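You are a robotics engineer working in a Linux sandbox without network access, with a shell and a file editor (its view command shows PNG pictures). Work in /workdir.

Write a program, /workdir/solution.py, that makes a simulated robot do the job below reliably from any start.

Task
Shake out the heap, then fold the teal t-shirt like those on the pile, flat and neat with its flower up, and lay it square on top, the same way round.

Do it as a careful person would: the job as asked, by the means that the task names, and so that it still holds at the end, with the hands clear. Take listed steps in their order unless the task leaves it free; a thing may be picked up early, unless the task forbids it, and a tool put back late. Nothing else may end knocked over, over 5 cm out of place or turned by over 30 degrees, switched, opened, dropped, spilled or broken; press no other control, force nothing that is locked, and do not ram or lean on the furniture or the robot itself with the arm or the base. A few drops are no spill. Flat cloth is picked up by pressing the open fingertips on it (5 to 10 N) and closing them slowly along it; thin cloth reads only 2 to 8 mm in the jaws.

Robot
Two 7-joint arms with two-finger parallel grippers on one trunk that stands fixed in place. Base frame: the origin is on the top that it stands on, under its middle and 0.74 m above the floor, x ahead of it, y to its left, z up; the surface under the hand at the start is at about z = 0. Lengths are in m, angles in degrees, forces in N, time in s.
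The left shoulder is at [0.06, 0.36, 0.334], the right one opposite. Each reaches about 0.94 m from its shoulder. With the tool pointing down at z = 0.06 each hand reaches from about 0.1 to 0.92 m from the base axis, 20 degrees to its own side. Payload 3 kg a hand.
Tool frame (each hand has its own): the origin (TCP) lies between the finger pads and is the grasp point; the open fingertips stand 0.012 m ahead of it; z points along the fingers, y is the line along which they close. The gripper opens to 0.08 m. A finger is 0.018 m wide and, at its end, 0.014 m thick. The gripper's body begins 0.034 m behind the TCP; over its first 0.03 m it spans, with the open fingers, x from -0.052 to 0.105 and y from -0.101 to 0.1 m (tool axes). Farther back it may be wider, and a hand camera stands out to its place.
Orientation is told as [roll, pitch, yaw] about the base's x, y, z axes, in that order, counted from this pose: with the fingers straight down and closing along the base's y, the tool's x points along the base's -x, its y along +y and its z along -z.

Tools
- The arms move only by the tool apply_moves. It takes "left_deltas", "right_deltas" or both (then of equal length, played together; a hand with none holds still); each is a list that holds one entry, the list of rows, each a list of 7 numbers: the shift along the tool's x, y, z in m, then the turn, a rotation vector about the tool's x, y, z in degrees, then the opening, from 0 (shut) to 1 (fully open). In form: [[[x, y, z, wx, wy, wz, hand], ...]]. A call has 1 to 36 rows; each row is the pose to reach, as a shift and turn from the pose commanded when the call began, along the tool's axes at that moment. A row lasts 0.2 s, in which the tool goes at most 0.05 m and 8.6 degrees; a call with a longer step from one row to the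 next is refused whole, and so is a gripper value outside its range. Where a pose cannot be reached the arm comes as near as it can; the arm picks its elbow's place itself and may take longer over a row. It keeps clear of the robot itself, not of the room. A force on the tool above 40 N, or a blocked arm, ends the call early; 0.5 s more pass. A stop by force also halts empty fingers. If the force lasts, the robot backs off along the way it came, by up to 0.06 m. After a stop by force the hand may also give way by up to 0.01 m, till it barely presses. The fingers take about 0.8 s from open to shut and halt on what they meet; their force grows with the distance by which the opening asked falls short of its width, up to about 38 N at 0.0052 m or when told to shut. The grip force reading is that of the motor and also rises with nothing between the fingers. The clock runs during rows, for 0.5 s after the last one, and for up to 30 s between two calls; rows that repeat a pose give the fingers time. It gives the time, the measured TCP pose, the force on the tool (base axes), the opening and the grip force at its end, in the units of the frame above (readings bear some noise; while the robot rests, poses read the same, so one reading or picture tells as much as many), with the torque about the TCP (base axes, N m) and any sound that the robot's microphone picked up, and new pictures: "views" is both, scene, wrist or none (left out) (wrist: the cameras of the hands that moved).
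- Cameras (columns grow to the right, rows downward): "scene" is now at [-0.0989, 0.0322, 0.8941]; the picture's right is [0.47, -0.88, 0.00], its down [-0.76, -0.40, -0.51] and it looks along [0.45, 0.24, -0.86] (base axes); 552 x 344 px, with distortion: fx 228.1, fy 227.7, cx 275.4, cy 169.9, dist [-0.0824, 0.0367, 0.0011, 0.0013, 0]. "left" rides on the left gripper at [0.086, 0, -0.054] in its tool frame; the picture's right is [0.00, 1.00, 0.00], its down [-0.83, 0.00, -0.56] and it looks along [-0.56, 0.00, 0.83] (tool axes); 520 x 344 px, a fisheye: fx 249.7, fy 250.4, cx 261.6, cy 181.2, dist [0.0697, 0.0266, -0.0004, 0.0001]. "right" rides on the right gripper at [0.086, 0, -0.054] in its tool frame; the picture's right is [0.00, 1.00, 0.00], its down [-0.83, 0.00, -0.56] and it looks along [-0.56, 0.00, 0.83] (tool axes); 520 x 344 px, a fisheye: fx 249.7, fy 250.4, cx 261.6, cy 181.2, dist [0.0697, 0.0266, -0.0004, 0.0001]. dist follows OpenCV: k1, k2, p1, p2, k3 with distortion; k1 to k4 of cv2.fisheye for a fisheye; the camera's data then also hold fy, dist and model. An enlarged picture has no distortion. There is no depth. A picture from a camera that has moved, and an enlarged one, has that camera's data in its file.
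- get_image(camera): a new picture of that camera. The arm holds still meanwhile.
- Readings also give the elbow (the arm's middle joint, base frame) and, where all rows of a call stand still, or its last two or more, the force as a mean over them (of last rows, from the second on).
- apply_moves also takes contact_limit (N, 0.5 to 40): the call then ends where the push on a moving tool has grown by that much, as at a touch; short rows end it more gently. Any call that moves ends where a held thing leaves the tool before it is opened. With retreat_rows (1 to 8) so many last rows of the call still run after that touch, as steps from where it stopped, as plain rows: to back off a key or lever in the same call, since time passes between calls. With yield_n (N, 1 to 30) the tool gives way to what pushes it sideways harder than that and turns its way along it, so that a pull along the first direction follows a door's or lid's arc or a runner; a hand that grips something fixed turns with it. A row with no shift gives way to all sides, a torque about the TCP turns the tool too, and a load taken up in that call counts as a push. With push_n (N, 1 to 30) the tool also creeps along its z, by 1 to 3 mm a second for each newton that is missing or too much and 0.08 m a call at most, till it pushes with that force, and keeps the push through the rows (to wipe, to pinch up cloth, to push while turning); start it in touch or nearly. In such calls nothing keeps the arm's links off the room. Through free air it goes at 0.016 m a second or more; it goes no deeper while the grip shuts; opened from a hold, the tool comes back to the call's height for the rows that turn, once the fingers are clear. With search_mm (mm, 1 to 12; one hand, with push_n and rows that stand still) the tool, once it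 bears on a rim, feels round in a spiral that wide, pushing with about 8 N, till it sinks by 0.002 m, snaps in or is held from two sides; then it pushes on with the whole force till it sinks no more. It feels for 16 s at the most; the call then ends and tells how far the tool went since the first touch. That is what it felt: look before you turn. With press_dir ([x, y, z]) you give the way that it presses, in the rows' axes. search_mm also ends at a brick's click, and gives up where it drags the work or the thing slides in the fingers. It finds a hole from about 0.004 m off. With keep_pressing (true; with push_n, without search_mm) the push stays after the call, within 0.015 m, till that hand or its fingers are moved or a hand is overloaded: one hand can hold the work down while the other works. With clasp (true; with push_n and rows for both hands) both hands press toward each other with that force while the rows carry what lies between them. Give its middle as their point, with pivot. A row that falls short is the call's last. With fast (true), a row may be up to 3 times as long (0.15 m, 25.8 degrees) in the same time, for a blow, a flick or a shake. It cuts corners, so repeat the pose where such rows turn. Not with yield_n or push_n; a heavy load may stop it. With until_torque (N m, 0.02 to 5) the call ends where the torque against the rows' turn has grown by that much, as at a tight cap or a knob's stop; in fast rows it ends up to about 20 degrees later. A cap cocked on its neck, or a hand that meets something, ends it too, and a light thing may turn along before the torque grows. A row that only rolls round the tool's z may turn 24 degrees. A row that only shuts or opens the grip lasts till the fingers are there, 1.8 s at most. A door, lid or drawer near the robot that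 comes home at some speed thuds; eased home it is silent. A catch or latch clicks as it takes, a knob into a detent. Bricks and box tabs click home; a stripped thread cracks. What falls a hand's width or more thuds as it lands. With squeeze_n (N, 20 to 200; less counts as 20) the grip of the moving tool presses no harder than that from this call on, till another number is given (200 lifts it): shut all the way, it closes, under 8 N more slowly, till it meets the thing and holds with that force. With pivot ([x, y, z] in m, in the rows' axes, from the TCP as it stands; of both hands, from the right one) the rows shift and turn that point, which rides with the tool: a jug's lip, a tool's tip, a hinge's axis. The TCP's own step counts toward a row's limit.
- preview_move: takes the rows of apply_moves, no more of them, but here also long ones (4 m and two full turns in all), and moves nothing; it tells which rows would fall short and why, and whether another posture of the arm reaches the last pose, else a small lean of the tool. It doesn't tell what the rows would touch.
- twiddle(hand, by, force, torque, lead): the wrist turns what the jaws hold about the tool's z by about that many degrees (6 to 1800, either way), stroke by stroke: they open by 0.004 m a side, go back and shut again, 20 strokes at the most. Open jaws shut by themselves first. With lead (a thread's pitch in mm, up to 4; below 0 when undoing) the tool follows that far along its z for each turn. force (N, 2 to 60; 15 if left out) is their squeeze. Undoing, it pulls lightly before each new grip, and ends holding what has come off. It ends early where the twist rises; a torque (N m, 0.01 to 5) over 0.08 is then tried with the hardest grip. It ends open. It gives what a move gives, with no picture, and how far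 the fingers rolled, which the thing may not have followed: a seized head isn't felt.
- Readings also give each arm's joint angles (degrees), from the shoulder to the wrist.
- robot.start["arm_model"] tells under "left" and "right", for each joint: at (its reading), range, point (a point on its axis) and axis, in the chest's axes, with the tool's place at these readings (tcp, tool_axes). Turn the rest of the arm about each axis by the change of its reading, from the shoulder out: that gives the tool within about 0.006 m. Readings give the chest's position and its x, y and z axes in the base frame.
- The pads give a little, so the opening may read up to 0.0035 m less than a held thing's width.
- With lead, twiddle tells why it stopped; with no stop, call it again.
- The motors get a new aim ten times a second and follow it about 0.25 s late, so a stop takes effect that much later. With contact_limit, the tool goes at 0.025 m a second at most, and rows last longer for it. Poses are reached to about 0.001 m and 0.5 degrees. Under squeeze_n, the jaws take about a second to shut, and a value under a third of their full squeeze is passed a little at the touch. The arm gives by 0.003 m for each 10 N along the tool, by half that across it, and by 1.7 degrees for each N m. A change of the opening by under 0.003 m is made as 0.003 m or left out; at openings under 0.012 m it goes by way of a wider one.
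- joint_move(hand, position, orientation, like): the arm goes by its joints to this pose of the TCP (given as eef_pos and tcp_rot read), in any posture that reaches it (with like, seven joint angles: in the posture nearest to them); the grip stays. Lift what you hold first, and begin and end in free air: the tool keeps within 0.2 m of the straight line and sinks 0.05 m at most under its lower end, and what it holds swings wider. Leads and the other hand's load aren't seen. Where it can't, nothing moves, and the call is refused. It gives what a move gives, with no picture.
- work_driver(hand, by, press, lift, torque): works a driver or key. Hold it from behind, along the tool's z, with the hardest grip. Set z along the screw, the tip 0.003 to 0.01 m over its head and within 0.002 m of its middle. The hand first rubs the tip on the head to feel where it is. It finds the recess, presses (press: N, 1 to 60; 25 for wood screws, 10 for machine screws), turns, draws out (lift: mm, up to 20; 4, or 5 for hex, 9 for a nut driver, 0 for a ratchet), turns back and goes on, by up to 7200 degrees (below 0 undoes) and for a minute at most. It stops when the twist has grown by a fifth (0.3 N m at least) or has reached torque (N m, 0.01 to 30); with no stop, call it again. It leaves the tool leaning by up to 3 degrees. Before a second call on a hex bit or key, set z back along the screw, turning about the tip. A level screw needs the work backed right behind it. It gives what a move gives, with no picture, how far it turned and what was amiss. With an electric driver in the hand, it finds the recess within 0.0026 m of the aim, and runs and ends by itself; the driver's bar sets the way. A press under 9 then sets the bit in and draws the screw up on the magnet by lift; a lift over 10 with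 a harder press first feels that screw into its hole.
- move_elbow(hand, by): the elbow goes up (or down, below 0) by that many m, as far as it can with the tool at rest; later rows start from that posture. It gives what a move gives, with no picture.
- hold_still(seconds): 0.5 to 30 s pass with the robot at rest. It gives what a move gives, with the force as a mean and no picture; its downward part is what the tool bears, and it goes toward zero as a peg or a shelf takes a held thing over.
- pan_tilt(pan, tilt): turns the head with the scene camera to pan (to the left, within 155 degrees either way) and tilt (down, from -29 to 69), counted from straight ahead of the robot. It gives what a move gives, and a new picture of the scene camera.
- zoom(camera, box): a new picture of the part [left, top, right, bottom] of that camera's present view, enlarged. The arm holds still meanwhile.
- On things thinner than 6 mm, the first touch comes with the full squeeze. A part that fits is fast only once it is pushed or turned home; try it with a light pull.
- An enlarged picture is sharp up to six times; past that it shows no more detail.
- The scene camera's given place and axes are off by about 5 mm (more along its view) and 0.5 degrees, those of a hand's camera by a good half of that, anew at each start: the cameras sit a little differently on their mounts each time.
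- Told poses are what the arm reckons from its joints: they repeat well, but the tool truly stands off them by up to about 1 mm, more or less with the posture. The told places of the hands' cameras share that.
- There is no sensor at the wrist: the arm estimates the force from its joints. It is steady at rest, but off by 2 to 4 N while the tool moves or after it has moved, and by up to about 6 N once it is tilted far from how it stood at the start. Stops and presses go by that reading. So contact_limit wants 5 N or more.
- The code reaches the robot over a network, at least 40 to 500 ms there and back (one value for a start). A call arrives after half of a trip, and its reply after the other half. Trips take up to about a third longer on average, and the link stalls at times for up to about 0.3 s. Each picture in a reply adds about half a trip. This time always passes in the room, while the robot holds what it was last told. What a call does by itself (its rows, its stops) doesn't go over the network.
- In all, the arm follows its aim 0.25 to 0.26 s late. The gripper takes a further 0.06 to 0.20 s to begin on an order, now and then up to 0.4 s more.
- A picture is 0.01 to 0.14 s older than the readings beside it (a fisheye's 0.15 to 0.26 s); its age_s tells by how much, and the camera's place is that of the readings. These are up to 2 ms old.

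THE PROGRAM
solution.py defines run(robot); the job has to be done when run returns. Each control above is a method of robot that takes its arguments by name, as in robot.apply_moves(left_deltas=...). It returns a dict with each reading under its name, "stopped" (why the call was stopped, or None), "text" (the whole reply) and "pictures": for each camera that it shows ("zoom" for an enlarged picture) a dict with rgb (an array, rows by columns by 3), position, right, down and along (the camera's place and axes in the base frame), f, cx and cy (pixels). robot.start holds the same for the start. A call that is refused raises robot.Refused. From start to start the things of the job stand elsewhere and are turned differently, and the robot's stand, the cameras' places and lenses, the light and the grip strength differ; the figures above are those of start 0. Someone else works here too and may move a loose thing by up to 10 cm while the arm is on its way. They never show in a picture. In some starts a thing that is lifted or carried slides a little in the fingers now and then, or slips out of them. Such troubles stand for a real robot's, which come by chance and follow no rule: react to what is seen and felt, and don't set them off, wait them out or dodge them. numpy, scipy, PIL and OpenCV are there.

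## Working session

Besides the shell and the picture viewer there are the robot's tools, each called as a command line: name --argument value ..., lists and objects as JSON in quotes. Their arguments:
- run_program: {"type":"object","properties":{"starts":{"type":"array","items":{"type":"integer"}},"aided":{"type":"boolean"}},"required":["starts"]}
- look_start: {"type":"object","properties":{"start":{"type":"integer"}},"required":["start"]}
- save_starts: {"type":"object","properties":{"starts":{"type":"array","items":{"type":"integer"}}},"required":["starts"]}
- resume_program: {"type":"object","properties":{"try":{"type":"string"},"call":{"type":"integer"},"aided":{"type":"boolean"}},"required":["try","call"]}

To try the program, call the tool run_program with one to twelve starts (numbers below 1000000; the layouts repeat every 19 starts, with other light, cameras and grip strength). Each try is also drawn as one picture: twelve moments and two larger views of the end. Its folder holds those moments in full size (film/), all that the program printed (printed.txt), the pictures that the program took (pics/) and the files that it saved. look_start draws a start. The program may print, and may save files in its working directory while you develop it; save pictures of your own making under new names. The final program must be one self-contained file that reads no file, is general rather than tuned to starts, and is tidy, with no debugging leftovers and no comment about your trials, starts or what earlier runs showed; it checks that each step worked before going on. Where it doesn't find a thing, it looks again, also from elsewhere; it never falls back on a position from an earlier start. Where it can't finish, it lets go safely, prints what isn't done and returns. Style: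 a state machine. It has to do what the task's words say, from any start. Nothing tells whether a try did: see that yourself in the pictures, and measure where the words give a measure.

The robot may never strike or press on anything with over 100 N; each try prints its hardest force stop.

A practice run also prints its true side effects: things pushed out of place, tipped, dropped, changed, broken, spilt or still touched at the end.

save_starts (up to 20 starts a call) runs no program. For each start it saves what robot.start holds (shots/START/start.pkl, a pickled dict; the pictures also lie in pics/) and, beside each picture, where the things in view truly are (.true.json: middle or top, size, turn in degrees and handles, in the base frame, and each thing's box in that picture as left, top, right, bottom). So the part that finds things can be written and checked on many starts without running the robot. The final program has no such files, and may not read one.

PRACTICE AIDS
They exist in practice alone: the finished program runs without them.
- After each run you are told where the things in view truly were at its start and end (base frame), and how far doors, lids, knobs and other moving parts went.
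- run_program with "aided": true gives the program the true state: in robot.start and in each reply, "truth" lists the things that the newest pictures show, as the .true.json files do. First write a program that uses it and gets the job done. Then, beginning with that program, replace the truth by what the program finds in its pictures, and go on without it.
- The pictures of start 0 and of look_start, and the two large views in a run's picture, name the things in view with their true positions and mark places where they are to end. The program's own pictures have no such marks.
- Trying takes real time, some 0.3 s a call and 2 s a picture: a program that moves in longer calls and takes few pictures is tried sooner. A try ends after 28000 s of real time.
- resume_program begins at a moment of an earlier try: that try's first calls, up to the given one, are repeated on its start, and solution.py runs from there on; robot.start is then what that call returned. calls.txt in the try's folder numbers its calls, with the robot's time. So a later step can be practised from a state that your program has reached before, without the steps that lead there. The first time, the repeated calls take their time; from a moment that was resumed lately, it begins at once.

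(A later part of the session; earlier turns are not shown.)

```bash
cd /workdir; cat src/p1.py
```

```text
"""Shakes out a heaped t-shirt, folds it like those on the pile and lays it on top of them.

The heap is lifted and passed from hand to hand by its lowest tip until it hangs by two corners.
It is then spread by those, by its sleeves and by its hem, so that it lies flat and face down with
its collar toward the robot. Both sides are folded in, the collar end is folded over the hem, and
the packet is drawn onto the pile by a corner. Lengths are in m, angles in degrees.
"""

import itertools
import math
from dataclasses import dataclass

import cv2
import numpy as np
from scipy.spatial.distance import cdist
from scipy.spatial.transform import Rotation

HANDS = ("left", "right")
SIDE = {"left": 1.0, "right": -1.0}
OTHER = {"left": "right", "right": "left"}
AHEAD, ACROSS, UP = np.eye(3)
TOOL_DOWN = np.diag([-1.0, 1.0, -1.0])
JAW = 0.08
FINGERTIP = 0.012
HAND_CAMERA = np.array([0.086, 0.0, -0.054])


class Trouble(Exception):
    """A step did not work out."""


# ---------------------------------------------------------------- geometry

def unit(v):
    v = np.asarray(v, float)
    return v / (np.linalg.norm(v) + 1e-12)


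def heading(deg):
    return np.array([math.cos(math.radians(deg)), math.sin(math.radians(deg))])


def angle_of(v):
    return math.degrees(math.atan2(v[1], v[0]))


def wrap(deg):
    return (deg + 180.0) % 360.0 - 180.0


def left_of(v):
    return np.array([-v[1], v[0]])


def at(xy, z):
    return np.array([xy[0], xy[1], z], float)


def turn(axis, deg):
    return Rotation.from_rotvec(unit(axis) * math.radians(deg)).as_matrix()


def turned(v, deg):
    return v * math.cos(math.radians(deg)) + left_of(v) * math.sin(math.radians(deg))


def blend(a, b, share):
    return a @ Rotation.from_rotvec(share * Rotation.from_matrix(a.T @ b).as_rotvec()).as_matrix()


def down(yaw=0.0, tilt=0.0):
    """Fingers down, closing across the heading yaw; a tilt points them toward the camera's side."""
    return turn(UP, yaw) @ TOOL_DOWN @ turn(ACROSS, tilt)


def leaning(yaw, lean):
    """Fingers down, the wrist leaning over by the level vector lean."""
    return turn(at(left_of(lean), 0.0), np.linalg.norm(lean)) @ down(yaw)


def level(azimuth, rise):
    """Fingers about level and side by side, the camera on top."""
    z = at(heading(azimuth) * math.cos(math.radians(rise)), math.sin(math.radians(rise)))
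    y = unit(np.cross(z, UP))
    return np.column_stack([np.cross(y, z), y, z])


def yaw_of(axes):
    return wrap(angle_of(axes[:, 1]) - 90.0)


def tip_height(axes, opening=0.0):
    """How high the grasp point stands when the fingertips touch."""
    return -FINGERTIP * axes[2, 2] + 0.009 * abs(axes[2, 0]) + (0.01 + opening / 2) * abs(axes[2, 1])


@dataclass
class Frame:
    """A place and a direction on the table, with a length along it and a width across."""

    origin: np.ndarray
    along: np.ndarray
    length: float = 0.0
    width: float = 0.0

    def point(self, u, v=0.0):
        return self.origin + u * self.along + v * left_of(self.along)

    def middle(self):
        return self.point(self.length / 2)

    def moved(self, pivot, to, spin):
        """The rectangle once its point pivot has gone to a place and it has turned about that."""
        return Frame(to + turned(self.origin - pivot, spin), turned(self.along, spin), self.length, self.width)

    def local(self, points):
        d = np.asarray(points)[..., :2] - self.origin
        return d @ self.along, d @ left_of(self.along)

    def corners(self, margin=0.0):
        half = self.width / 2 + margin
        ends = -margin, self.length + margin
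        return np.array([self.point(ends[i], s * half) for i, s in ((0, 1), (0, -1), (1, -1), (1, 1))])

    def outside(self, points):
        """How far the points lie outside the rectangle."""
        u, v = self.local(points)
        return np.hypot(np.maximum(np.abs(u - self.length / 2) - self.length / 2, 0),
                        np.maximum(np.abs(v) - self.width / 2, 0))


# ---------------------------------------------------------------- cameras

def project(pic, points):
    d = np.asarray(points, float) - pic["position"]
    x, y, z = d @ pic["right"], d @ pic["down"], d @ pic["along"]
    k = pic.get("dist")
    if pic.get("model") == "fisheye":
        r = np.hypot(x, y) + 1e-12
        a = np.arctan2(r, z)
        a2 = np.minimum(a * a, 3.0)
        s = a * (1 + a2 * (k[0] + a2 * (k[1] + a2 * (k[2] + a2 * k[3])))) / r
        u, v = x * s, y * s
    else:
        z = np.maximum(z, 1e-3)
        u, v = x / z, y / z
        if k is not None:
            r2 = np.minimum(u * u + v * v, 2.5)
            s = 1 + r2 * (k[0] + r2 * (k[1] + r2 * k[4]))
            u, v = (u * s + 2 * k[2] * u * v + k[3] * (r2 + 2 * u * u),
                    v * s + k[2] * (r2 + 2 * v * v) + 2 * k[3] * u * v)
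    return np.stack([pic["f"] * u + pic["cx"], pic.get("fy", pic["f"]) * v + pic["cy"]], -1)


def rays(pic, pixels):
    pixels = np.asarray(pixels, float).reshape(-1, 1, 2)
    lens = np.array([[pic["f"], 0, pic["cx"]], [0, pic.get("fy", pic["f"]), pic["cy"]], [0, 0, 1.0]])
    k = None if pic.get("dist") is None else np.asarray(pic["dist"], float)
    undo = cv2.fisheye.undistortPoints if pic.get("model") == "fisheye" else cv2.undistortPoints
    n = undo(pixels, lens, k).reshape(-1, 2)
    d = n[:, :1] * pic["right"] + n[:, 1:] * pic["down"] + pic["along"]
    return d / np.linalg.norm(d, axis=1, keepdims=True)


def on_plane(pic, pixels, point, normal=UP):
    d = rays(pic, pixels)
    return pic["position"] + d * (((point - pic["position"]) @ normal) / (d @ normal))[:, None]


def crossing(origins, directions):
    """The point nearest to some rays, and by how much the worst of them misses it."""
    across = [np.eye(3) - np.outer(d, d) for d in directions]
    p = np.linalg.solve(sum(across) + 1e-9 * np.eye(3), sum(a @ o for a, o in zip(across, origins)))
    return p, max(np.linalg.norm(a @ (p - o)) for a, o in zip(across, origins))


def sample(image, pixels):
    u, v = np.rint(pixels[..., 0]).astype(int), np.rint(pixels[..., 1]).astype(int)
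    inside = (u >= 0) & (v >= 0) & (u < image.shape[1]) & (v < image.shape[0])
    return np.where(inside, image[v.clip(0, image.shape[0] - 1), u.clip(0, image.shape[1] - 1)], 0)


def disc(radius):
    return cv2.getStructuringElement(cv2.MORPH_ELLIPSE, (2 * radius + 1,) * 2)


def teal(rgb):
    r, g, b = cv2.split(cv2.GaussianBlur(rgb.astype(np.float32), (0, 0), 0.8))
    cyan = np.minimum(g, b)
    mask = (r < 0.72 * g - 2) & (r < 0.78 * b - 2) & (b < 1.5 * g) & (g < 1.5 * b)
    mask |= (cyan > 240) & (r < cyan - 30)
    return cv2.morphologyEx(mask.astype(np.uint8), cv2.MORPH_OPEN, np.ones((2, 2), np.uint8))


def outlines(mask):
    mask = cv2.morphologyEx(mask, cv2.MORPH_CLOSE, disc(2))
    found, _ = cv2.findContours(mask, cv2.RETR_EXTERNAL, cv2.CHAIN_APPROX_NONE)
    return sorted((c[:, 0] for c in found), key=lambda c: -cv2.contourArea(c))


def filled(outline, shape):
    return cv2.fillPoly(np.zeros(shape[:2], np.uint8), [outline], 1)


def printed(pic, outline):
    """The pixels inside an outline that are much redder than the cloth: the flower."""
    inside = cv2.erode(filled(outline, pic["rgb"].shape), disc(3)) > 0
    red, green = (pic["rgb"][..., i].astype(np.float32) for i in (0, 1))
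    if not inside.any():
        return np.zeros((0, 2))
    bright = red > max(1.7 * np.median(red[inside]), 0.6 * np.median(green[inside]))
    return np.argwhere(inside & bright & (red > 0.75 * green))[:, ::-1].astype(float)


# ---------------------------------------------------------------- the table and what lies on it

def table_edges(views):
    """The far and the left edge of the top, each None if unseen: the lines where its warm colour ends."""
    xs, ys = np.arange(0.2, 1.2, 0.005), np.arange(-0.35, 1.2, 0.005)
    grid = np.stack(np.meshgrid(xs, ys, [0.0], indexing="ij"), -1)[:, :, 0]
    middle = np.ix_(xs < 0.55, ys < 0.3)
    drops = np.zeros((2, len(xs), len(ys)))
    for pic in views:
        colour = np.log(cv2.GaussianBlur(pic["rgb"].astype(np.float32), (0, 0), 0.8) + 4)
        pixels = project(pic, grid)
        seen = sample(np.ones(colour.shape[:2]), pixels) > 0
        warmth = sample(colour[..., 0] + colour[..., 1] - 2 * colour[..., 2], pixels)
        if seen[middle].mean() < 0.3:
            continue
        wood = np.median(warmth[middle][seen[middle]])
        for axis in (0, 1):
            before, after = (np.mean([np.roll(warmth, s * k, axis) for k in (1, 2, 3, 4)], 0) for s in (1, -1))
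            valid = np.roll(seen, 4, axis) & np.roll(seen, -4, axis) & (before > wood - 0.25)
            drops[axis] = np.maximum(drops[axis], np.clip(before - after - 0.1, 0, 0.2) * valid)

    def strongest(drop, places):
        score = np.convolve(drop, [1, 2, 3, 2, 1], "same") * (places > 0.45) * (places < 1.15)
        return float(places[np.argmax(score)]) if score.max() > 0.18 else None

    far = strongest(drops[0][:, ys < 0.35].mean(1), xs)
    return far, far and strongest(drops[1][xs < far].mean(0), ys)


class Patch:
    """A piece of teal cloth that lies at about the height z, as one picture shows it."""

    def __init__(self, pic, outline, z):
        self.pic, self.outline, self.z = pic, outline, z
        self.edge = on_plane(pic, outline, z * UP)[:, :2]
        moments = cv2.moments(self.edge.astype(np.float32))
        self.area = moments["m00"]
        self.centre = np.array([moments["m10"], moments["m01"]]) / max(self.area, 1e-9)
        self.mask = filled(outline, pic["rgb"].shape)
        self.whole = bool((outline > 1).all() and (outline < np.array(self.mask.shape[::-1]) - 2).all())
        self.flower_pixels = printed(pic, outline)
        self.flower_area = self.area * len(self.flower_pixels) / self.mask.sum()

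    def flower(self):
        """The middle of the flower, if all of it shows."""
        if self.flower_area < 0.0008:
            return None
        return on_plane(self.pic, self.flower_pixels, self.z * UP)[:, :2].mean(0)

    def flowers(self):
        """The middle of each flower that shows whole, and the heading of one of its five petals."""
        points = on_plane(self.pic, self.flower_pixels, self.z * UP)[:, :2] if len(self.flower_pixels) else []
        found, share = [], self.flower_area / max(len(points), 1)
        while len(points) * share > 0.0006:
            middle = points[np.argmax((cdist(points[::5], points) < 0.045).sum(1)) * 5]
            for _ in range(4):
                near = np.linalg.norm(points - middle, axis=1) < 0.055
                middle = points[near].mean(0)
            offsets = (points[near] - middle) @ [1, 1j]
            petals = np.sum(np.abs(offsets) ** 3 * np.exp(5j * np.angle(offsets))) / np.sum(np.abs(offsets) ** 3)
            spin = np.angle(petals, deg=True) / 5
            sizes = np.bincount(np.rint((np.angle(offsets, deg=True) - spin) / 72).astype(int) % 5, minlength=5)
            if near.sum() * share > 0.0006 and abs(petals) > 0.15 and sizes.min() > 0.55 * sizes.max():
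                found.append((middle, spin))
            points = points[~near]
        return found

    def covers(self, points):
        points = np.asarray(points)
        return sample(self.mask, project(self.pic, np.insert(points, 2, self.z, axis=-1))) > 0

    def inward(self, point, reach=0.05):
        """The direction from a point of the edge into the cloth."""
        grid = np.mgrid[-1:1.01:0.1, -1:1.01:0.1].reshape(2, -1).T * reach
        grid = grid[np.hypot(*grid.T) <= reach]
        inside = grid[self.covers(point + grid)]
        return unit(inside.mean(0) if len(inside) else self.centre - point)

    def thickest(self):
        """The point that lies farthest from the edge."""
        depth = cv2.distanceTransform(self.mask, cv2.DIST_L2, 3)
        return on_plane(self.pic, np.unravel_index(np.argmax(depth), depth.shape)[::-1], self.z * UP)[0, :2]

    def box(self, toward):
        """The smallest rectangle round the cloth, along the side nearest to the direction toward."""
        angle = cv2.minAreaRect(self.edge.astype(np.float32))[2]
        along = max((heading(angle + k) for k in (0, 90, 180, 270)), key=lambda d: d @ toward)
        u, v = self.edge @ along, self.edge @ left_of(along)
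        return Frame(u.min() * along + (v.min() + v.max()) / 2 * left_of(along), along, np.ptp(u), np.ptp(v))

    def sides(self, frame, u):
        """Where the cloth ends on the right and on the left at u along the frame."""
        us, vs = frame.local(self.edge)
        near = vs[np.abs(us - u) < 0.005]
        return (near.min(), near.max()) if len(near) else (0.0, 0.0)

    def end(self, frame, v):
        """Where the cloth begins along the frame at v across it."""
        us, vs = frame.local(self.edge)
        near = us[np.abs(vs - v) < 0.005]
        return near.min() if len(near) else np.nan

    def seam(self, frame):
        """How plainly a dark seam runs along the edge where the frame begins."""
        vs, us = np.arange(-0.1, 0.101, 0.02), np.arange(0.002, 0.027, 0.002)
        ends = np.polyfit(vs, [self.end(frame, v) for v in vs], 4)
        vs = np.arange(-0.1, 0.1, 0.004)
        points = frame.point((np.polyval(ends, vs)[:, None] + us)[..., None], vs[:, None, None])
        pixels = project(self.pic, np.insert(points, 2, self.z, axis=-1)).astype(np.float32)
        green = cv2.remap(self.pic["rgb"][..., 1].astype(np.float32), pixels[..., 0], pixels[..., 1], cv2.INTER_LINEAR)
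        cuts = np.log(green + 4).reshape(5, -1, len(us)).mean(1)
        return np.median((np.minimum(cuts[:, :-4], cuts[:, 4:]) - cuts[:, 2:-2]).max(1))


def patches(pic, z, bounds, skip=None):
    """The pieces of teal cloth within the bounds, the largest first; skip is a rectangle to leave out."""
    mask = teal(pic["rgb"])
    where = np.argwhere(mask)
    if len(where):
        place = on_plane(pic, where[:, ::-1], z * UP)
        wrong = (bounds.outside(place) > 0) | ((place - pic["position"]) @ pic["along"] < 0)
        if skip is not None:
            wrong |= skip.outside(place) < 0.02
        mask[tuple(where[wrong].T)] = 0
    found = [Patch(pic, c, z) for c in outlines(mask)[:5] if cv2.contourArea(c) > 20]
    return sorted((p for p in found if p.area > 0.001), key=lambda p: -p.area)


def flower_height(patch, pic, bounds):
    """How high a patch's flower lies, by a second picture from one side; 0 if that does not show it."""
    for other in patches(pic, patch.z, bounds):
        if other.flowers() and np.linalg.norm(other.flower() - patch.flower()) < 0.05:
            origins = [p.pic["position"] for p in (patch, other)]
            point, miss = crossing(origins, [unit(at(p.flower(), p.z) - o) for p, o in zip((patch, other), origins)])
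            if miss < 0.004:
                return point[2]
    return 0.0


def as_folded(patch):
    """The frame of a folded shirt from its fold to its collar, if the patch is one with its flower up."""
    flower = patch.flower()
    if flower is None or not patch.whole:
        return None
    box = patch.box(AHEAD[:2])
    box = patch.box(box.middle() - flower)
    square = patch.area > 0.84 * box.length * box.width
    sized = 0.17 < box.length < 0.28 and 0.13 < box.width < 0.24
    return box if square and sized and abs(box.local(flower)[1]) < 0.025 else None


def as_body(patch, toward, reach):
    """The frame of a shirt from the middle of its hem, if it lies open for so far that way from the hem."""
    frame = Frame(patch.centre, unit(toward))
    steps = np.arange(0.05, reach, 0.01)
    slope = offset = 0.0
    for _ in range(4):
        frame = Frame(frame.point(0, offset), unit(frame.along + np.clip(slope, -0.3, 0.3) * left_of(frame.along)))
        hem = np.array([patch.end(frame, v) for v in np.arange(-0.1, 0.101, 0.02)])
        if np.isnan(hem).any():
            return None
        frame.origin = frame.point(np.median(hem))
        sides = np.array([patch.sides(frame, u) for u in steps])
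        slope, offset = np.polyfit(steps, sides.mean(1), 1)
    widths = sides[:, 1] - sides[:, 0]
    frame.width, frame.length = np.median(widths), frame.local(patch.edge)[0].max()
    straight = np.abs(hem - np.polyval(np.polyfit(range(len(hem)), hem, 1), range(len(hem)))).max() < 0.015
    even = 0.25 < widths.min() and widths.max() < 0.36 and np.ptp(widths) < 0.06
    return frame if straight and even and np.ptp(hem) < 0.06 else None


def open_hem(patch):
    """The frame of a shirt from its hem, whichever way that lies, if it lies open."""
    frames = [frame for way in range(0, 360, 30) if (frame := as_body(patch, heading(way), 0.16))]
    frame = max(frames, key=patch.seam, default=None)
    return frame if frame and patch.seam(frame) > 0.028 else None


# ---------------------------------------------------------------- hanging cloth

def hanging_outline(pic, grip):
    """The outline of the teal patch that lies most along the plumb line under the grip."""
    plumb = project(pic, grip - np.linspace(0.03, 0.4, 38)[:, None] * UP)
    best, most = None, 0
    for c in outlines(teal(pic["rgb"]))[:4]:
        if cv2.contourArea(c) > 400:
            score = sample(cv2.dilate(filled(c, pic["rgb"].shape), disc(12)), plumb).sum()
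            if score > most:
                best, most = c, score
    return best


def low_tips(pic, outline, grip):
    """Rays to the downward tips of a hanging outline, the lowest first."""
    z = on_plane(pic, outline, grip, unit((grip - pic["position"]) * [1, 1, 0]))[:, 2]
    around = np.min([np.roll(z, k) for k in range(-18, 19)], axis=0)
    tips = [i for i in np.argsort(z) if z[i] <= around[i] and z[i] < z.min() + 0.06]
    return [rays(pic, outline[(np.abs(outline - outline[i]).max(1) < 12) & (z < z[i] + 0.002)].mean(0))[0]
            for i in tips[:4]]


def lowest_tip(scene, a, b, grip):
    """The middle of the cloth just over the lowest tip that hangs from the grip, from two hand views."""
    edges = [hanging_outline(p, grip) for p in (scene, a, b)]
    if any(e is None for e in edges):
        return None
    masks = [filled(e, p["rgb"].shape) for e, p in zip(edges, (scene, a, b))]
    loose = cv2.dilate(masks[0], disc(10))
    found = []
    for i, ray_a in enumerate(low_tips(a, edges[1], grip)):
        for j, ray_b in enumerate(low_tips(b, edges[2], grip)):
            p, gap = crossing([a["position"], b["position"]], [ray_a, ray_b])
            off = np.linalg.norm((p - grip)[:2])
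            unseen = 1 - sample(loose, project(scene, p))
            if gap < 0.012 and off < 0.16:
                found.append((p[2] + 4 * gap + 0.004 * (i + j) + max(0, off - 0.1) + 0.03 * unseen, p))
    if not found:
        return None
    tip = middle = min(found, key=lambda f: f[0])[1]
    grid = np.mgrid[-0.03:0.0301:0.002, -0.03:0.0301:0.002].reshape(2, -1).T
    grid = grid[np.hypot(*grid.T) < 0.03]
    for rise in (0.008, 0.015, 0.022):
        cut = np.column_stack([middle[:2] + grid * (0.4 + 25 * rise), np.full(len(grid), tip[2] + rise)])
        inside = (sample(masks[1], project(a, cut)) > 0) & (sample(masks[2], project(b, cut)) > 0)
        middle = cut[inside].mean(0) if inside.any() else at(middle, tip[2] + rise)
    return middle
```

```bash
cd /workdir; cat src/p2.py
```

```text
# ---------------------------------------------------------------- the arms and the room

# Balls round an upright arm: link, then ahead of its base, toward the other arm, up, and radius.
HULL = np.array([
    (0, 0, 0, 0.05, 0.09), (0, 0, 0, 0.15, 0.07), (1, 0, 0, 0.24, 0.06), (1, 0, -0.07, 0.334, 0.062),
    (2, 0, 0.07, 0.334, 0.062), (2, 0, 0, 0.45, 0.06), (2, 0, 0, 0.52, 0.06), (3, 0, 0, 0.58, 0.058),
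    (3, 0.082, 0.055, 0.65, 0.058), (4, 0.082, -0.055, 0.65, 0.058), (4, 0, 0, 0.73, 0.06),
    (5, 0, 0, 0.81, 0.058), (5, 0, 0.045, 0.86, 0.05), (5, 0, 0.08, 0.91, 0.035), (5, 0, 0.09, 0.97, 0.035),
    (5, 0, 0.075, 1.034, 0.052), (6, 0, 0, 1.034, 0.05), (6, -0.088, 0, 0.995, 0.05),
    (6, -0.088, 0, 1.05, 0.05), (7, -0.088, 0, 1.11, 0.047), (7, -0.088, 0.075, 1.175, 0.031),
    (7, -0.088, -0.075, 1.175, 0.031), (7, -0.088, 0.028, 1.173, 0.033), (7, -0.088, -0.028, 1.173, 0.033),
    (7, -0.002, 0, 1.18, 0.025), (7, 0.008, 0, 1.191, 0.009)]
    + [(7, -0.088 + x, y, 1.191, 0.009) for x in (-0.017, 0.017) for y in (-0.092, 0.092)]
    + [(7, -0.12, y, 1.178, 0.02) for y in (-0.02, 0.02)])
LINK, RADIUS = HULL[:, 0].astype(int), HULL[:, 4]
TRUNK, WRIST = LINK <= 2, HULL[:, 3] > 0.95
MAST = np.array([(0.04, 0, 0.0, 0.045)] + [(-0.02 - 0.1 * z, 0, z, 0.035) for z in np.arange(0.05, 0.9, 0.08)])


def gap(a, radii_a, b, radii_b):
    """The least room between two sets of balls."""
    distance = np.linalg.norm(a[..., :, None, :] - b[..., None, :, :], axis=-1)
    return (distance - radii_a[:, None] - radii_b).min((-2, -1))


def crowding(room, plenty):
    """The cost of having less room than plenty; having none is out of the question."""
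    return np.where(room < 0, math.inf, 600 * np.maximum(plenty - room, 0))


class Arm:
    """A kinematic model of one arm that works on many postures at once."""

    def __init__(self, start, hand):
        model = start["arm_model"][hand]
        chest, axes = np.array(start["chest position"]), np.array(start["chest axes"])
        self.zero = np.array(model["at"], float)
        self.low, self.high = np.array(model["range"], float).T
        self.points = chest + np.array(model["point"]) @ axes
        self.spins = np.array([unit(a) for a in np.array(model["axis"]) @ axes])
        self.cross = [np.cross(np.eye(3), a) for a in self.spins]
        self.tcp, self.tool = chest + np.array(model["tcp"]) @ axes, (np.array(model["tool_axes"]) @ axes).T
        self.shoulder, self.side = self.points[0, :2], SIDE[hand]
        turns, shifts = self.links(np.zeros((1, 7)))
        upright = HULL[:, 1:4] * [1, -self.side, 1] + at(self.shoulder, 0.0)
        self.hull = np.einsum("bji,bj->bi", turns[0, LINK], upright - shifts[0, LINK])

    def links(self, q):
        angles = np.radians(q - self.zero)[..., None, None]
        turns, shifts = [np.tile(np.eye(3), (len(q), 1, 1))], [np.zeros((len(q), 3))]
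        for i, k in enumerate(self.cross):
            pivot = turns[-1] @ self.points[i] + shifts[-1]
            turns.append(turns[-1] @ (np.eye(3) + np.sin(angles[:, i]) * k + (1 - np.cos(angles[:, i])) * (k @ k)))
            shifts.append(pivot - turns[-1] @ self.points[i])
        return np.stack(turns, 1), np.stack(shifts, 1)

    def tool_at(self, q):
        turns, shifts = self.links(q)
        return list(zip(turns[:, 7] @ self.tcp + shifts[:, 7], turns[:, 7] @ self.tool))

    def upright(self, place, axes):
        """The posture with the elbow on top that reaches a pose."""
        azimuth = -self.side * angle_of(place[:2] - self.shoulder)
        return self.solve(np.array([[azimuth, -25.0, 0.0, 140.0, 0.0, 65.0, azimuth]]), place[None], axes[None], 20)[0][0]

    def balls(self, q):
        turns, shifts = self.links(q)
        return np.einsum("nbij,bj->nbi", turns[:, LINK], self.hull) + shifts[:, LINK]

    def solve(self, q, places, axes, rounds=5):
        """The postures nearest to q that reach the poses, and by how much they fall short."""
        for left in range(rounds, -1, -1):
            turns, shifts = self.links(q)
            tcp = turns[:, 7] @ self.tcp + shifts[:, 7]
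            twist = Rotation.from_matrix(axes @ (turns[:, 7] @ self.tool).transpose(0, 2, 1)).as_rotvec()
            error = np.hstack([places - tcp, 0.3 * twist])
            if left == 0 or np.abs(error).max() < 0.001:
                return q, np.linalg.norm(error, axis=1)
            spins = np.einsum("nkij,kj->nki", turns[:, :7], self.spins)
            pivots = np.einsum("nkij,kj->nki", turns[:, :7], self.points) + shifts[:, :7]
            jacobian = np.concatenate([np.cross(spins, tcp[:, None] - pivots), 0.3 * spins], -1)
            for _ in range(2):
                square = jacobian.transpose(0, 2, 1) @ jacobian + 1e-4 * np.eye(6)
                step = np.degrees(jacobian @ np.linalg.solve(square, error[..., None]))[..., 0]
                jacobian[((q <= self.low + 1) & (step < 0)) | ((q >= self.high - 1) & (step > 0))] = 0
            step *= np.minimum(1, 20 / (np.abs(step).max(1, keepdims=True) + 1e-9))
            q = np.clip(q + step, self.low + 1, self.high - 1)


@dataclass
class Room:
    """What the arms have to keep off: walls at the far and the left edge, a sill, the top, the pile.

    Until they are measured, the walls are taken to stand as near as the home poses allow.
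    """

    far: float = 0.6
    left: float = 0.54
    pile: Frame = None
    pile_top: float = 0.0

    def bounds(self):
        return Frame(np.array([-0.12, self.left - 0.8]), AHEAD[:2], self.far + 0.12, 1.6)

    def to_walls(self, balls):
        x, y, z = np.moveaxis(balls, -1, 0)
        sill = np.hypot(np.maximum(self.far - 0.055 - x, 0), np.maximum(np.abs(z - 0.171) - 0.016, 0))
        return (np.minimum(np.minimum(self.far - x, self.left - y), sill) - RADIUS).min(-1)

    def to_ground(self, balls):
        room = balls[..., 2]
        if self.pile:
            room = np.minimum(room, np.hypot(self.pile.outside(balls), np.maximum(room - self.pile_top, 0)))
        return (room - RADIUS)[..., ~TRUNK].min(-1)


class Rig:
    """The two arms: tracks their poses, vets ways for them and turns those into rows.

    A way is a list of (place, axes, opening) in the base frame, where None or a missing entry
    keeps the value before; the hands pass the points of their ways in step.
    """

    def __init__(self, robot):
        self.robot = robot
        self.now = robot.start
        self.room = Room()
        self.arms = {h: Arm(robot.start, h) for h in HANDS}
        self.pose = {h: self.measured(h) for h in HANDS}
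        self.grip = {h: 1.0 if self.width(h) > 0.015 else 0.0 for h in HANDS}

    def measured(self, hand):
        rotation = Rotation.from_euler("xyz", self.now[hand + "_tcp_rot"], degrees=True).as_matrix()
        return np.array(self.now[hand + "_eef_pos"], float), rotation @ TOOL_DOWN

    def place(self, hand):
        return self.pose[hand][0].copy()

    def axes(self, hand):
        return self.pose[hand][1]

    def joints(self, hand):
        return np.array(self.now[hand + "_joint angles"], float)

    def width(self, hand):
        return self.now[hand + "_gripper_width"]

    def holds(self, hand):
        return self.grip[hand] == 0.0 and self.width(hand) > 0.0008

    def call(self, tool, **options):
        try:
            reply = getattr(self.robot, tool)(**options)
        except self.robot.Refused as refusal:
            raise Trouble(f"{tool} was refused ({refusal})") from refusal
        if "left_eef_pos" in reply:
            self.now = reply
        return reply

    def picture(self, camera):
        return self.call("get_image", camera=camera)["pictures"][camera]

    def head_view(self, pan, tilt):
        return self.call("pan_tilt", pan=float(pan), tilt=float(tilt))["pictures"]["scene"]

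    def close_view(self):
        return self.call("zoom", camera="scene", box=[76, 0, 476, 280])["pictures"]["zoom"]

    def knots(self, hand, way, count):
        knots = [(*self.pose[hand], self.grip[hand])]
        for point in list(way) + [()] * (count - len(way)):
            knots.append(tuple(o if n is None else n for o, n in zip(knots[-1], (*point, None, None, None))))
        return knots

    def rehearse(self, offers):
        """For each hand and each of its ways: the hull along it, the room that it has, and its strain."""
        count = max(len(way) for ways in offers.values() for way in ways)
        tracks, steps = {}, np.ones(count)
        for hand in HANDS:
            knots = [self.knots(hand, way, count) for way in offers.get(hand, [[]])]
            places, axes = (np.array([[k[i] for k in way] for way in knots], float) for i in (0, 1))
            spins = Rotation.from_matrix((axes[:, :-1].swapaxes(2, 3) @ axes[:, 1:]).reshape(-1, 3, 3))
            spins = spins.as_rotvec().reshape(len(knots), count, 3)
            tracks[hand] = places, axes, spins
            steps = np.max([steps, np.linalg.norm(np.diff(places, axis=1), axis=2).max(0) / 0.06,
                            np.linalg.norm(spins, axis=2).max(0) / 0.35], 0)
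        results = {}
        for hand, (places, axes, spins) in tracks.items():
            arm, q = self.arms[hand], np.tile(self.joints(hand), (len(places), 1))
            postures, misses = [q], []
            for i, n in enumerate(np.ceil(steps).astype(int)):
                for s in np.arange(1, n + 1) / n:
                    q, miss = arm.solve(q, (1 - s) * places[:, i] + s * places[:, i + 1],
                                        axes[:, i] @ Rotation.from_rotvec(s * spins[:, i]).as_matrix())
                    postures.append(q)
                    misses.append(miss)
            q = np.stack(postures, 1)
            balls = arm.balls(q.reshape(-1, 7)).reshape(len(q), -1, len(HULL), 3)
            rooms = np.array([self.room.to_walls(balls) - 0.015,
                              gap(balls[:, :, WRIST], RADIUS[WRIST], balls[:, :, TRUNK], RADIUS[TRUNK]) - 0.02,
                              gap(balls[:, :, ~TRUNK], RADIUS[~TRUNK], MAST[:, :3], MAST[:, 3]) - 0.005,
                              3 * self.room.to_ground(balls) - 0.015])
            lacking = np.minimum(rooms[..., :1] - 0.002, 0)
            travel = np.minimum(q - arm.low, arm.high - q)[:, 1:].min((1, 2))
            whirl, wrist = np.abs(np.diff(q, axis=1)).max((1, 2)), q[:, 1:, 5].min(1)
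            strain = (2 * np.maximum(12 - travel, 0) + 60 * (travel < 2) + np.maximum(whirl - 30, 0)
                      + 0.25 * np.maximum(15 - wrist, 0) ** 2 + crowding(0.05 - 15 * np.max(misses, 0), 0.02))
            results[hand] = balls, (rooms - lacking)[..., 1:].min((0, 2)), strain
        return results

    def choose(self, offers, most_strain=math.inf):
        """Of the (cost, way) offered for each hand, the cheapest ways that leave room; None if there are none."""
        results = self.rehearse({h: [way for _, way in o] for h, o in offers.items()})
        picks, costs, hulls = [], [], []
        for hand, (balls, room, strain) in results.items():
            cost = np.zeros(1)
            if hand in offers:
                cost = np.array([c for c, _ in offers[hand]]) + strain + crowding(room, 0.02)
                cost[strain > most_strain] = math.inf
            picks.append([i for i in np.argsort(cost)[:120] if cost[i] < math.inf])
            costs.append(cost[picks[-1]])
            hulls.append(balls[picks[-1]])
        if not all(picks):
            return None
        left, right = hulls
        wanted = min(0.018, gap(left[0, 0], RADIUS, right[0, 0], RADIUS) - 0.004)
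        costs, extra, seen = costs[0][:, None] + costs[1], 0.0, set()
        while (costs + extra).min() < math.inf:
            i, j = np.unravel_index(np.argmin(costs + extra), costs.shape)
            moment = 1 + np.argmin(gap(left[i, 1:], RADIUS, right[j, 1:], RADIUS))
            if moment in seen:
                return {h: offers[h][pick[k]][1] for h, pick, k in zip(HANDS, picks, (i, j)) if h in offers}
            seen.add(moment)
            rooms = np.array([gap(hull, RADIUS, right[:, moment], RADIUS) for hull in left[:, moment]])
            extra = np.maximum(extra, crowding(rooms - wanted, 0.037))
        return None

    def safe(self, ways):
        results = self.rehearse({h: [way] for h, way in ways.items()})
        between = gap(results["left"][0][0], RADIUS, results["right"][0][0], RADIUS)
        return between.min() > min(0.01, between[0] - 0.006) and all(results[h][1][0] > -0.015 for h in ways)

    def rows(self, ways, speed, ease):
        """The poses along the ways, one for each row, with gentler ends for a greater ease."""
        count = max(len(way) for way in ways.values())
        knots = {h: self.knots(h, way, count) for h, way in ways.items()}
        spins = {h: [Rotation.from_matrix(a[1].T @ b[1]).as_rotvec() for a, b in zip(k, k[1:])] for h, k in knots.items()}
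        times = np.cumsum([0.0] + [
            max(max(0.2, np.linalg.norm(np.subtract(k[i + 1][0], k[i][0])) / (0.2 * speed),
                    np.linalg.norm(spins[h][i]) / (0.2 * max(0.72, 2.9 * speed))) for h, k in knots.items())
            for i in range(count)])
        steps = math.ceil(times[-1])
        paths = {h: [] for h in ways}
        for t in np.cumsum(np.convolve(np.full(steps, times[-1] / steps), np.full(ease, 1 / ease))):
            i = min(int(np.searchsorted(times, t, "right")) - 1, count - 1)
            s = min(1.0, (t - times[i]) / (times[i + 1] - times[i]))
            for h, k in knots.items():
                paths[h].append((np.add(k[i][0], s * np.subtract(k[i + 1][0], k[i][0])),
                                 k[i][1] @ Rotation.from_rotvec(s * spins[h][i]).as_matrix(), k[i + 1][2]))
        return paths

    def play(self, paths, **options):
        """Runs equally long lists of poses, one a row, and checks that the hands arrive with their loads."""
        loaded = [h for h, path in paths.items() if self.holds(h) and path[-1][2] == 0.0]
        pressed = "push_n" in options
        while all(paths.values()):
            rows = {}
            for hand, path in paths.items():
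                p0, r0 = self.pose[hand]
                rows[hand + "_deltas"] = [[
                    [*map(float, r0.T @ (p - p0)), *map(float, Rotation.from_matrix(r0.T @ r).as_rotvec(degrees=True)),
                     float(opening)] for p, r, opening in path[:36]]]
            stopped = self.call("apply_moves", **rows, **options)["stopped"]
            off = np.array([[np.linalg.norm(self.measured(h)[0] - p) for p, _, _ in path[:36]] for h, path in paths.items()])
            last = off.shape[1] - 1 if pressed or off[:, -1].max() < 0.015 else int(np.argmin(off.sum(0)))
            for (hand, path), miss in zip(paths.items(), off[:, last]):
                p, r, self.grip[hand] = path[last]
                self.pose[hand] = self.measured(hand) if stopped or pressed or miss > 0.008 else (p, r)
            if stopped:
                raise Trouble(f"a move was stopped ({stopped})")
            if off[:, last].max() > 0.03 and not pressed:
                raise Trouble("a hand did not get to its place")
            if not all(self.holds(h) for h in loaded):
                raise Trouble("the shirt slipped out of the fingers")
            paths = {h: path[last + 1:] for h, path in paths.items()}

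    def move(self, ways, speed=0.245, ease=2, rest=0, **options):
        if not self.safe(ways):
            raise Trouble("there is no room for a move")
        if speed > 0.245:
            options["fast"] = True
        self.play({h: p + p[-1:] * rest for h, p in self.rows(ways, speed, ease).items()}, **options)

    def set_jaws(self, hands, opening):
        self.play({h: [(*self.pose[h], opening / JAW)] for h in hands})

    def clear_swing(self, hand, goal):
        """Whether an arm has room to go by its joints to a posture."""
        postures = np.linspace(self.joints(hand), goal, 16)
        balls, other = self.arms[hand].balls(postures), self.arms[OTHER[hand]].balls(self.joints(OTHER[hand])[None])
        rooms = np.array([self.room.to_walls(balls) - 0.03, self.room.to_ground(balls) - 0.01,
                          gap(balls, RADIUS, other, RADIUS) - 0.025, [p[2] - 0.12 for p, _ in self.arms[hand].tool_at(postures)]])
        return bool((rooms > np.minimum(rooms[:, :1] - 0.002, 0)).all())

    def swing(self, hand, place, axes):
        """Brings an arm by its joints to the upright posture for a pose, if there is room; tells whether it is there."""
        goal = self.arms[hand].upright(place, axes)
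        if np.abs(goal - self.joints(hand)).max() < 15 and np.linalg.norm(place - self.place(hand)) < 0.01:
            return True
        if not self.clear_swing(hand, goal):
            return False
        angles = Rotation.from_matrix(axes @ TOOL_DOWN).as_euler("xyz", degrees=True)
        reply = self.call("joint_move", hand=hand, position=place.tolist(), orientation=angles.tolist(), like=goal.tolist())
        self.pose[hand] = self.measured(hand)
        if reply["stopped"]:
            raise Trouble(f"a swing was stopped ({reply['stopped']})")
        return True

    def raise_elbows(self, hands, beyond=12):
        """Brings wandered elbows back to the top with the tools at rest; tells whether any was moved."""
        raised = False
        for hand in hands:
            goal = self.arms[hand].upright(*self.pose[hand])
            if np.abs(goal - self.joints(hand)).max() > beyond and self.clear_swing(hand, goal):
                self.call("move_elbow", hand=hand, by=0.3)
                raised = True
        return raised
```

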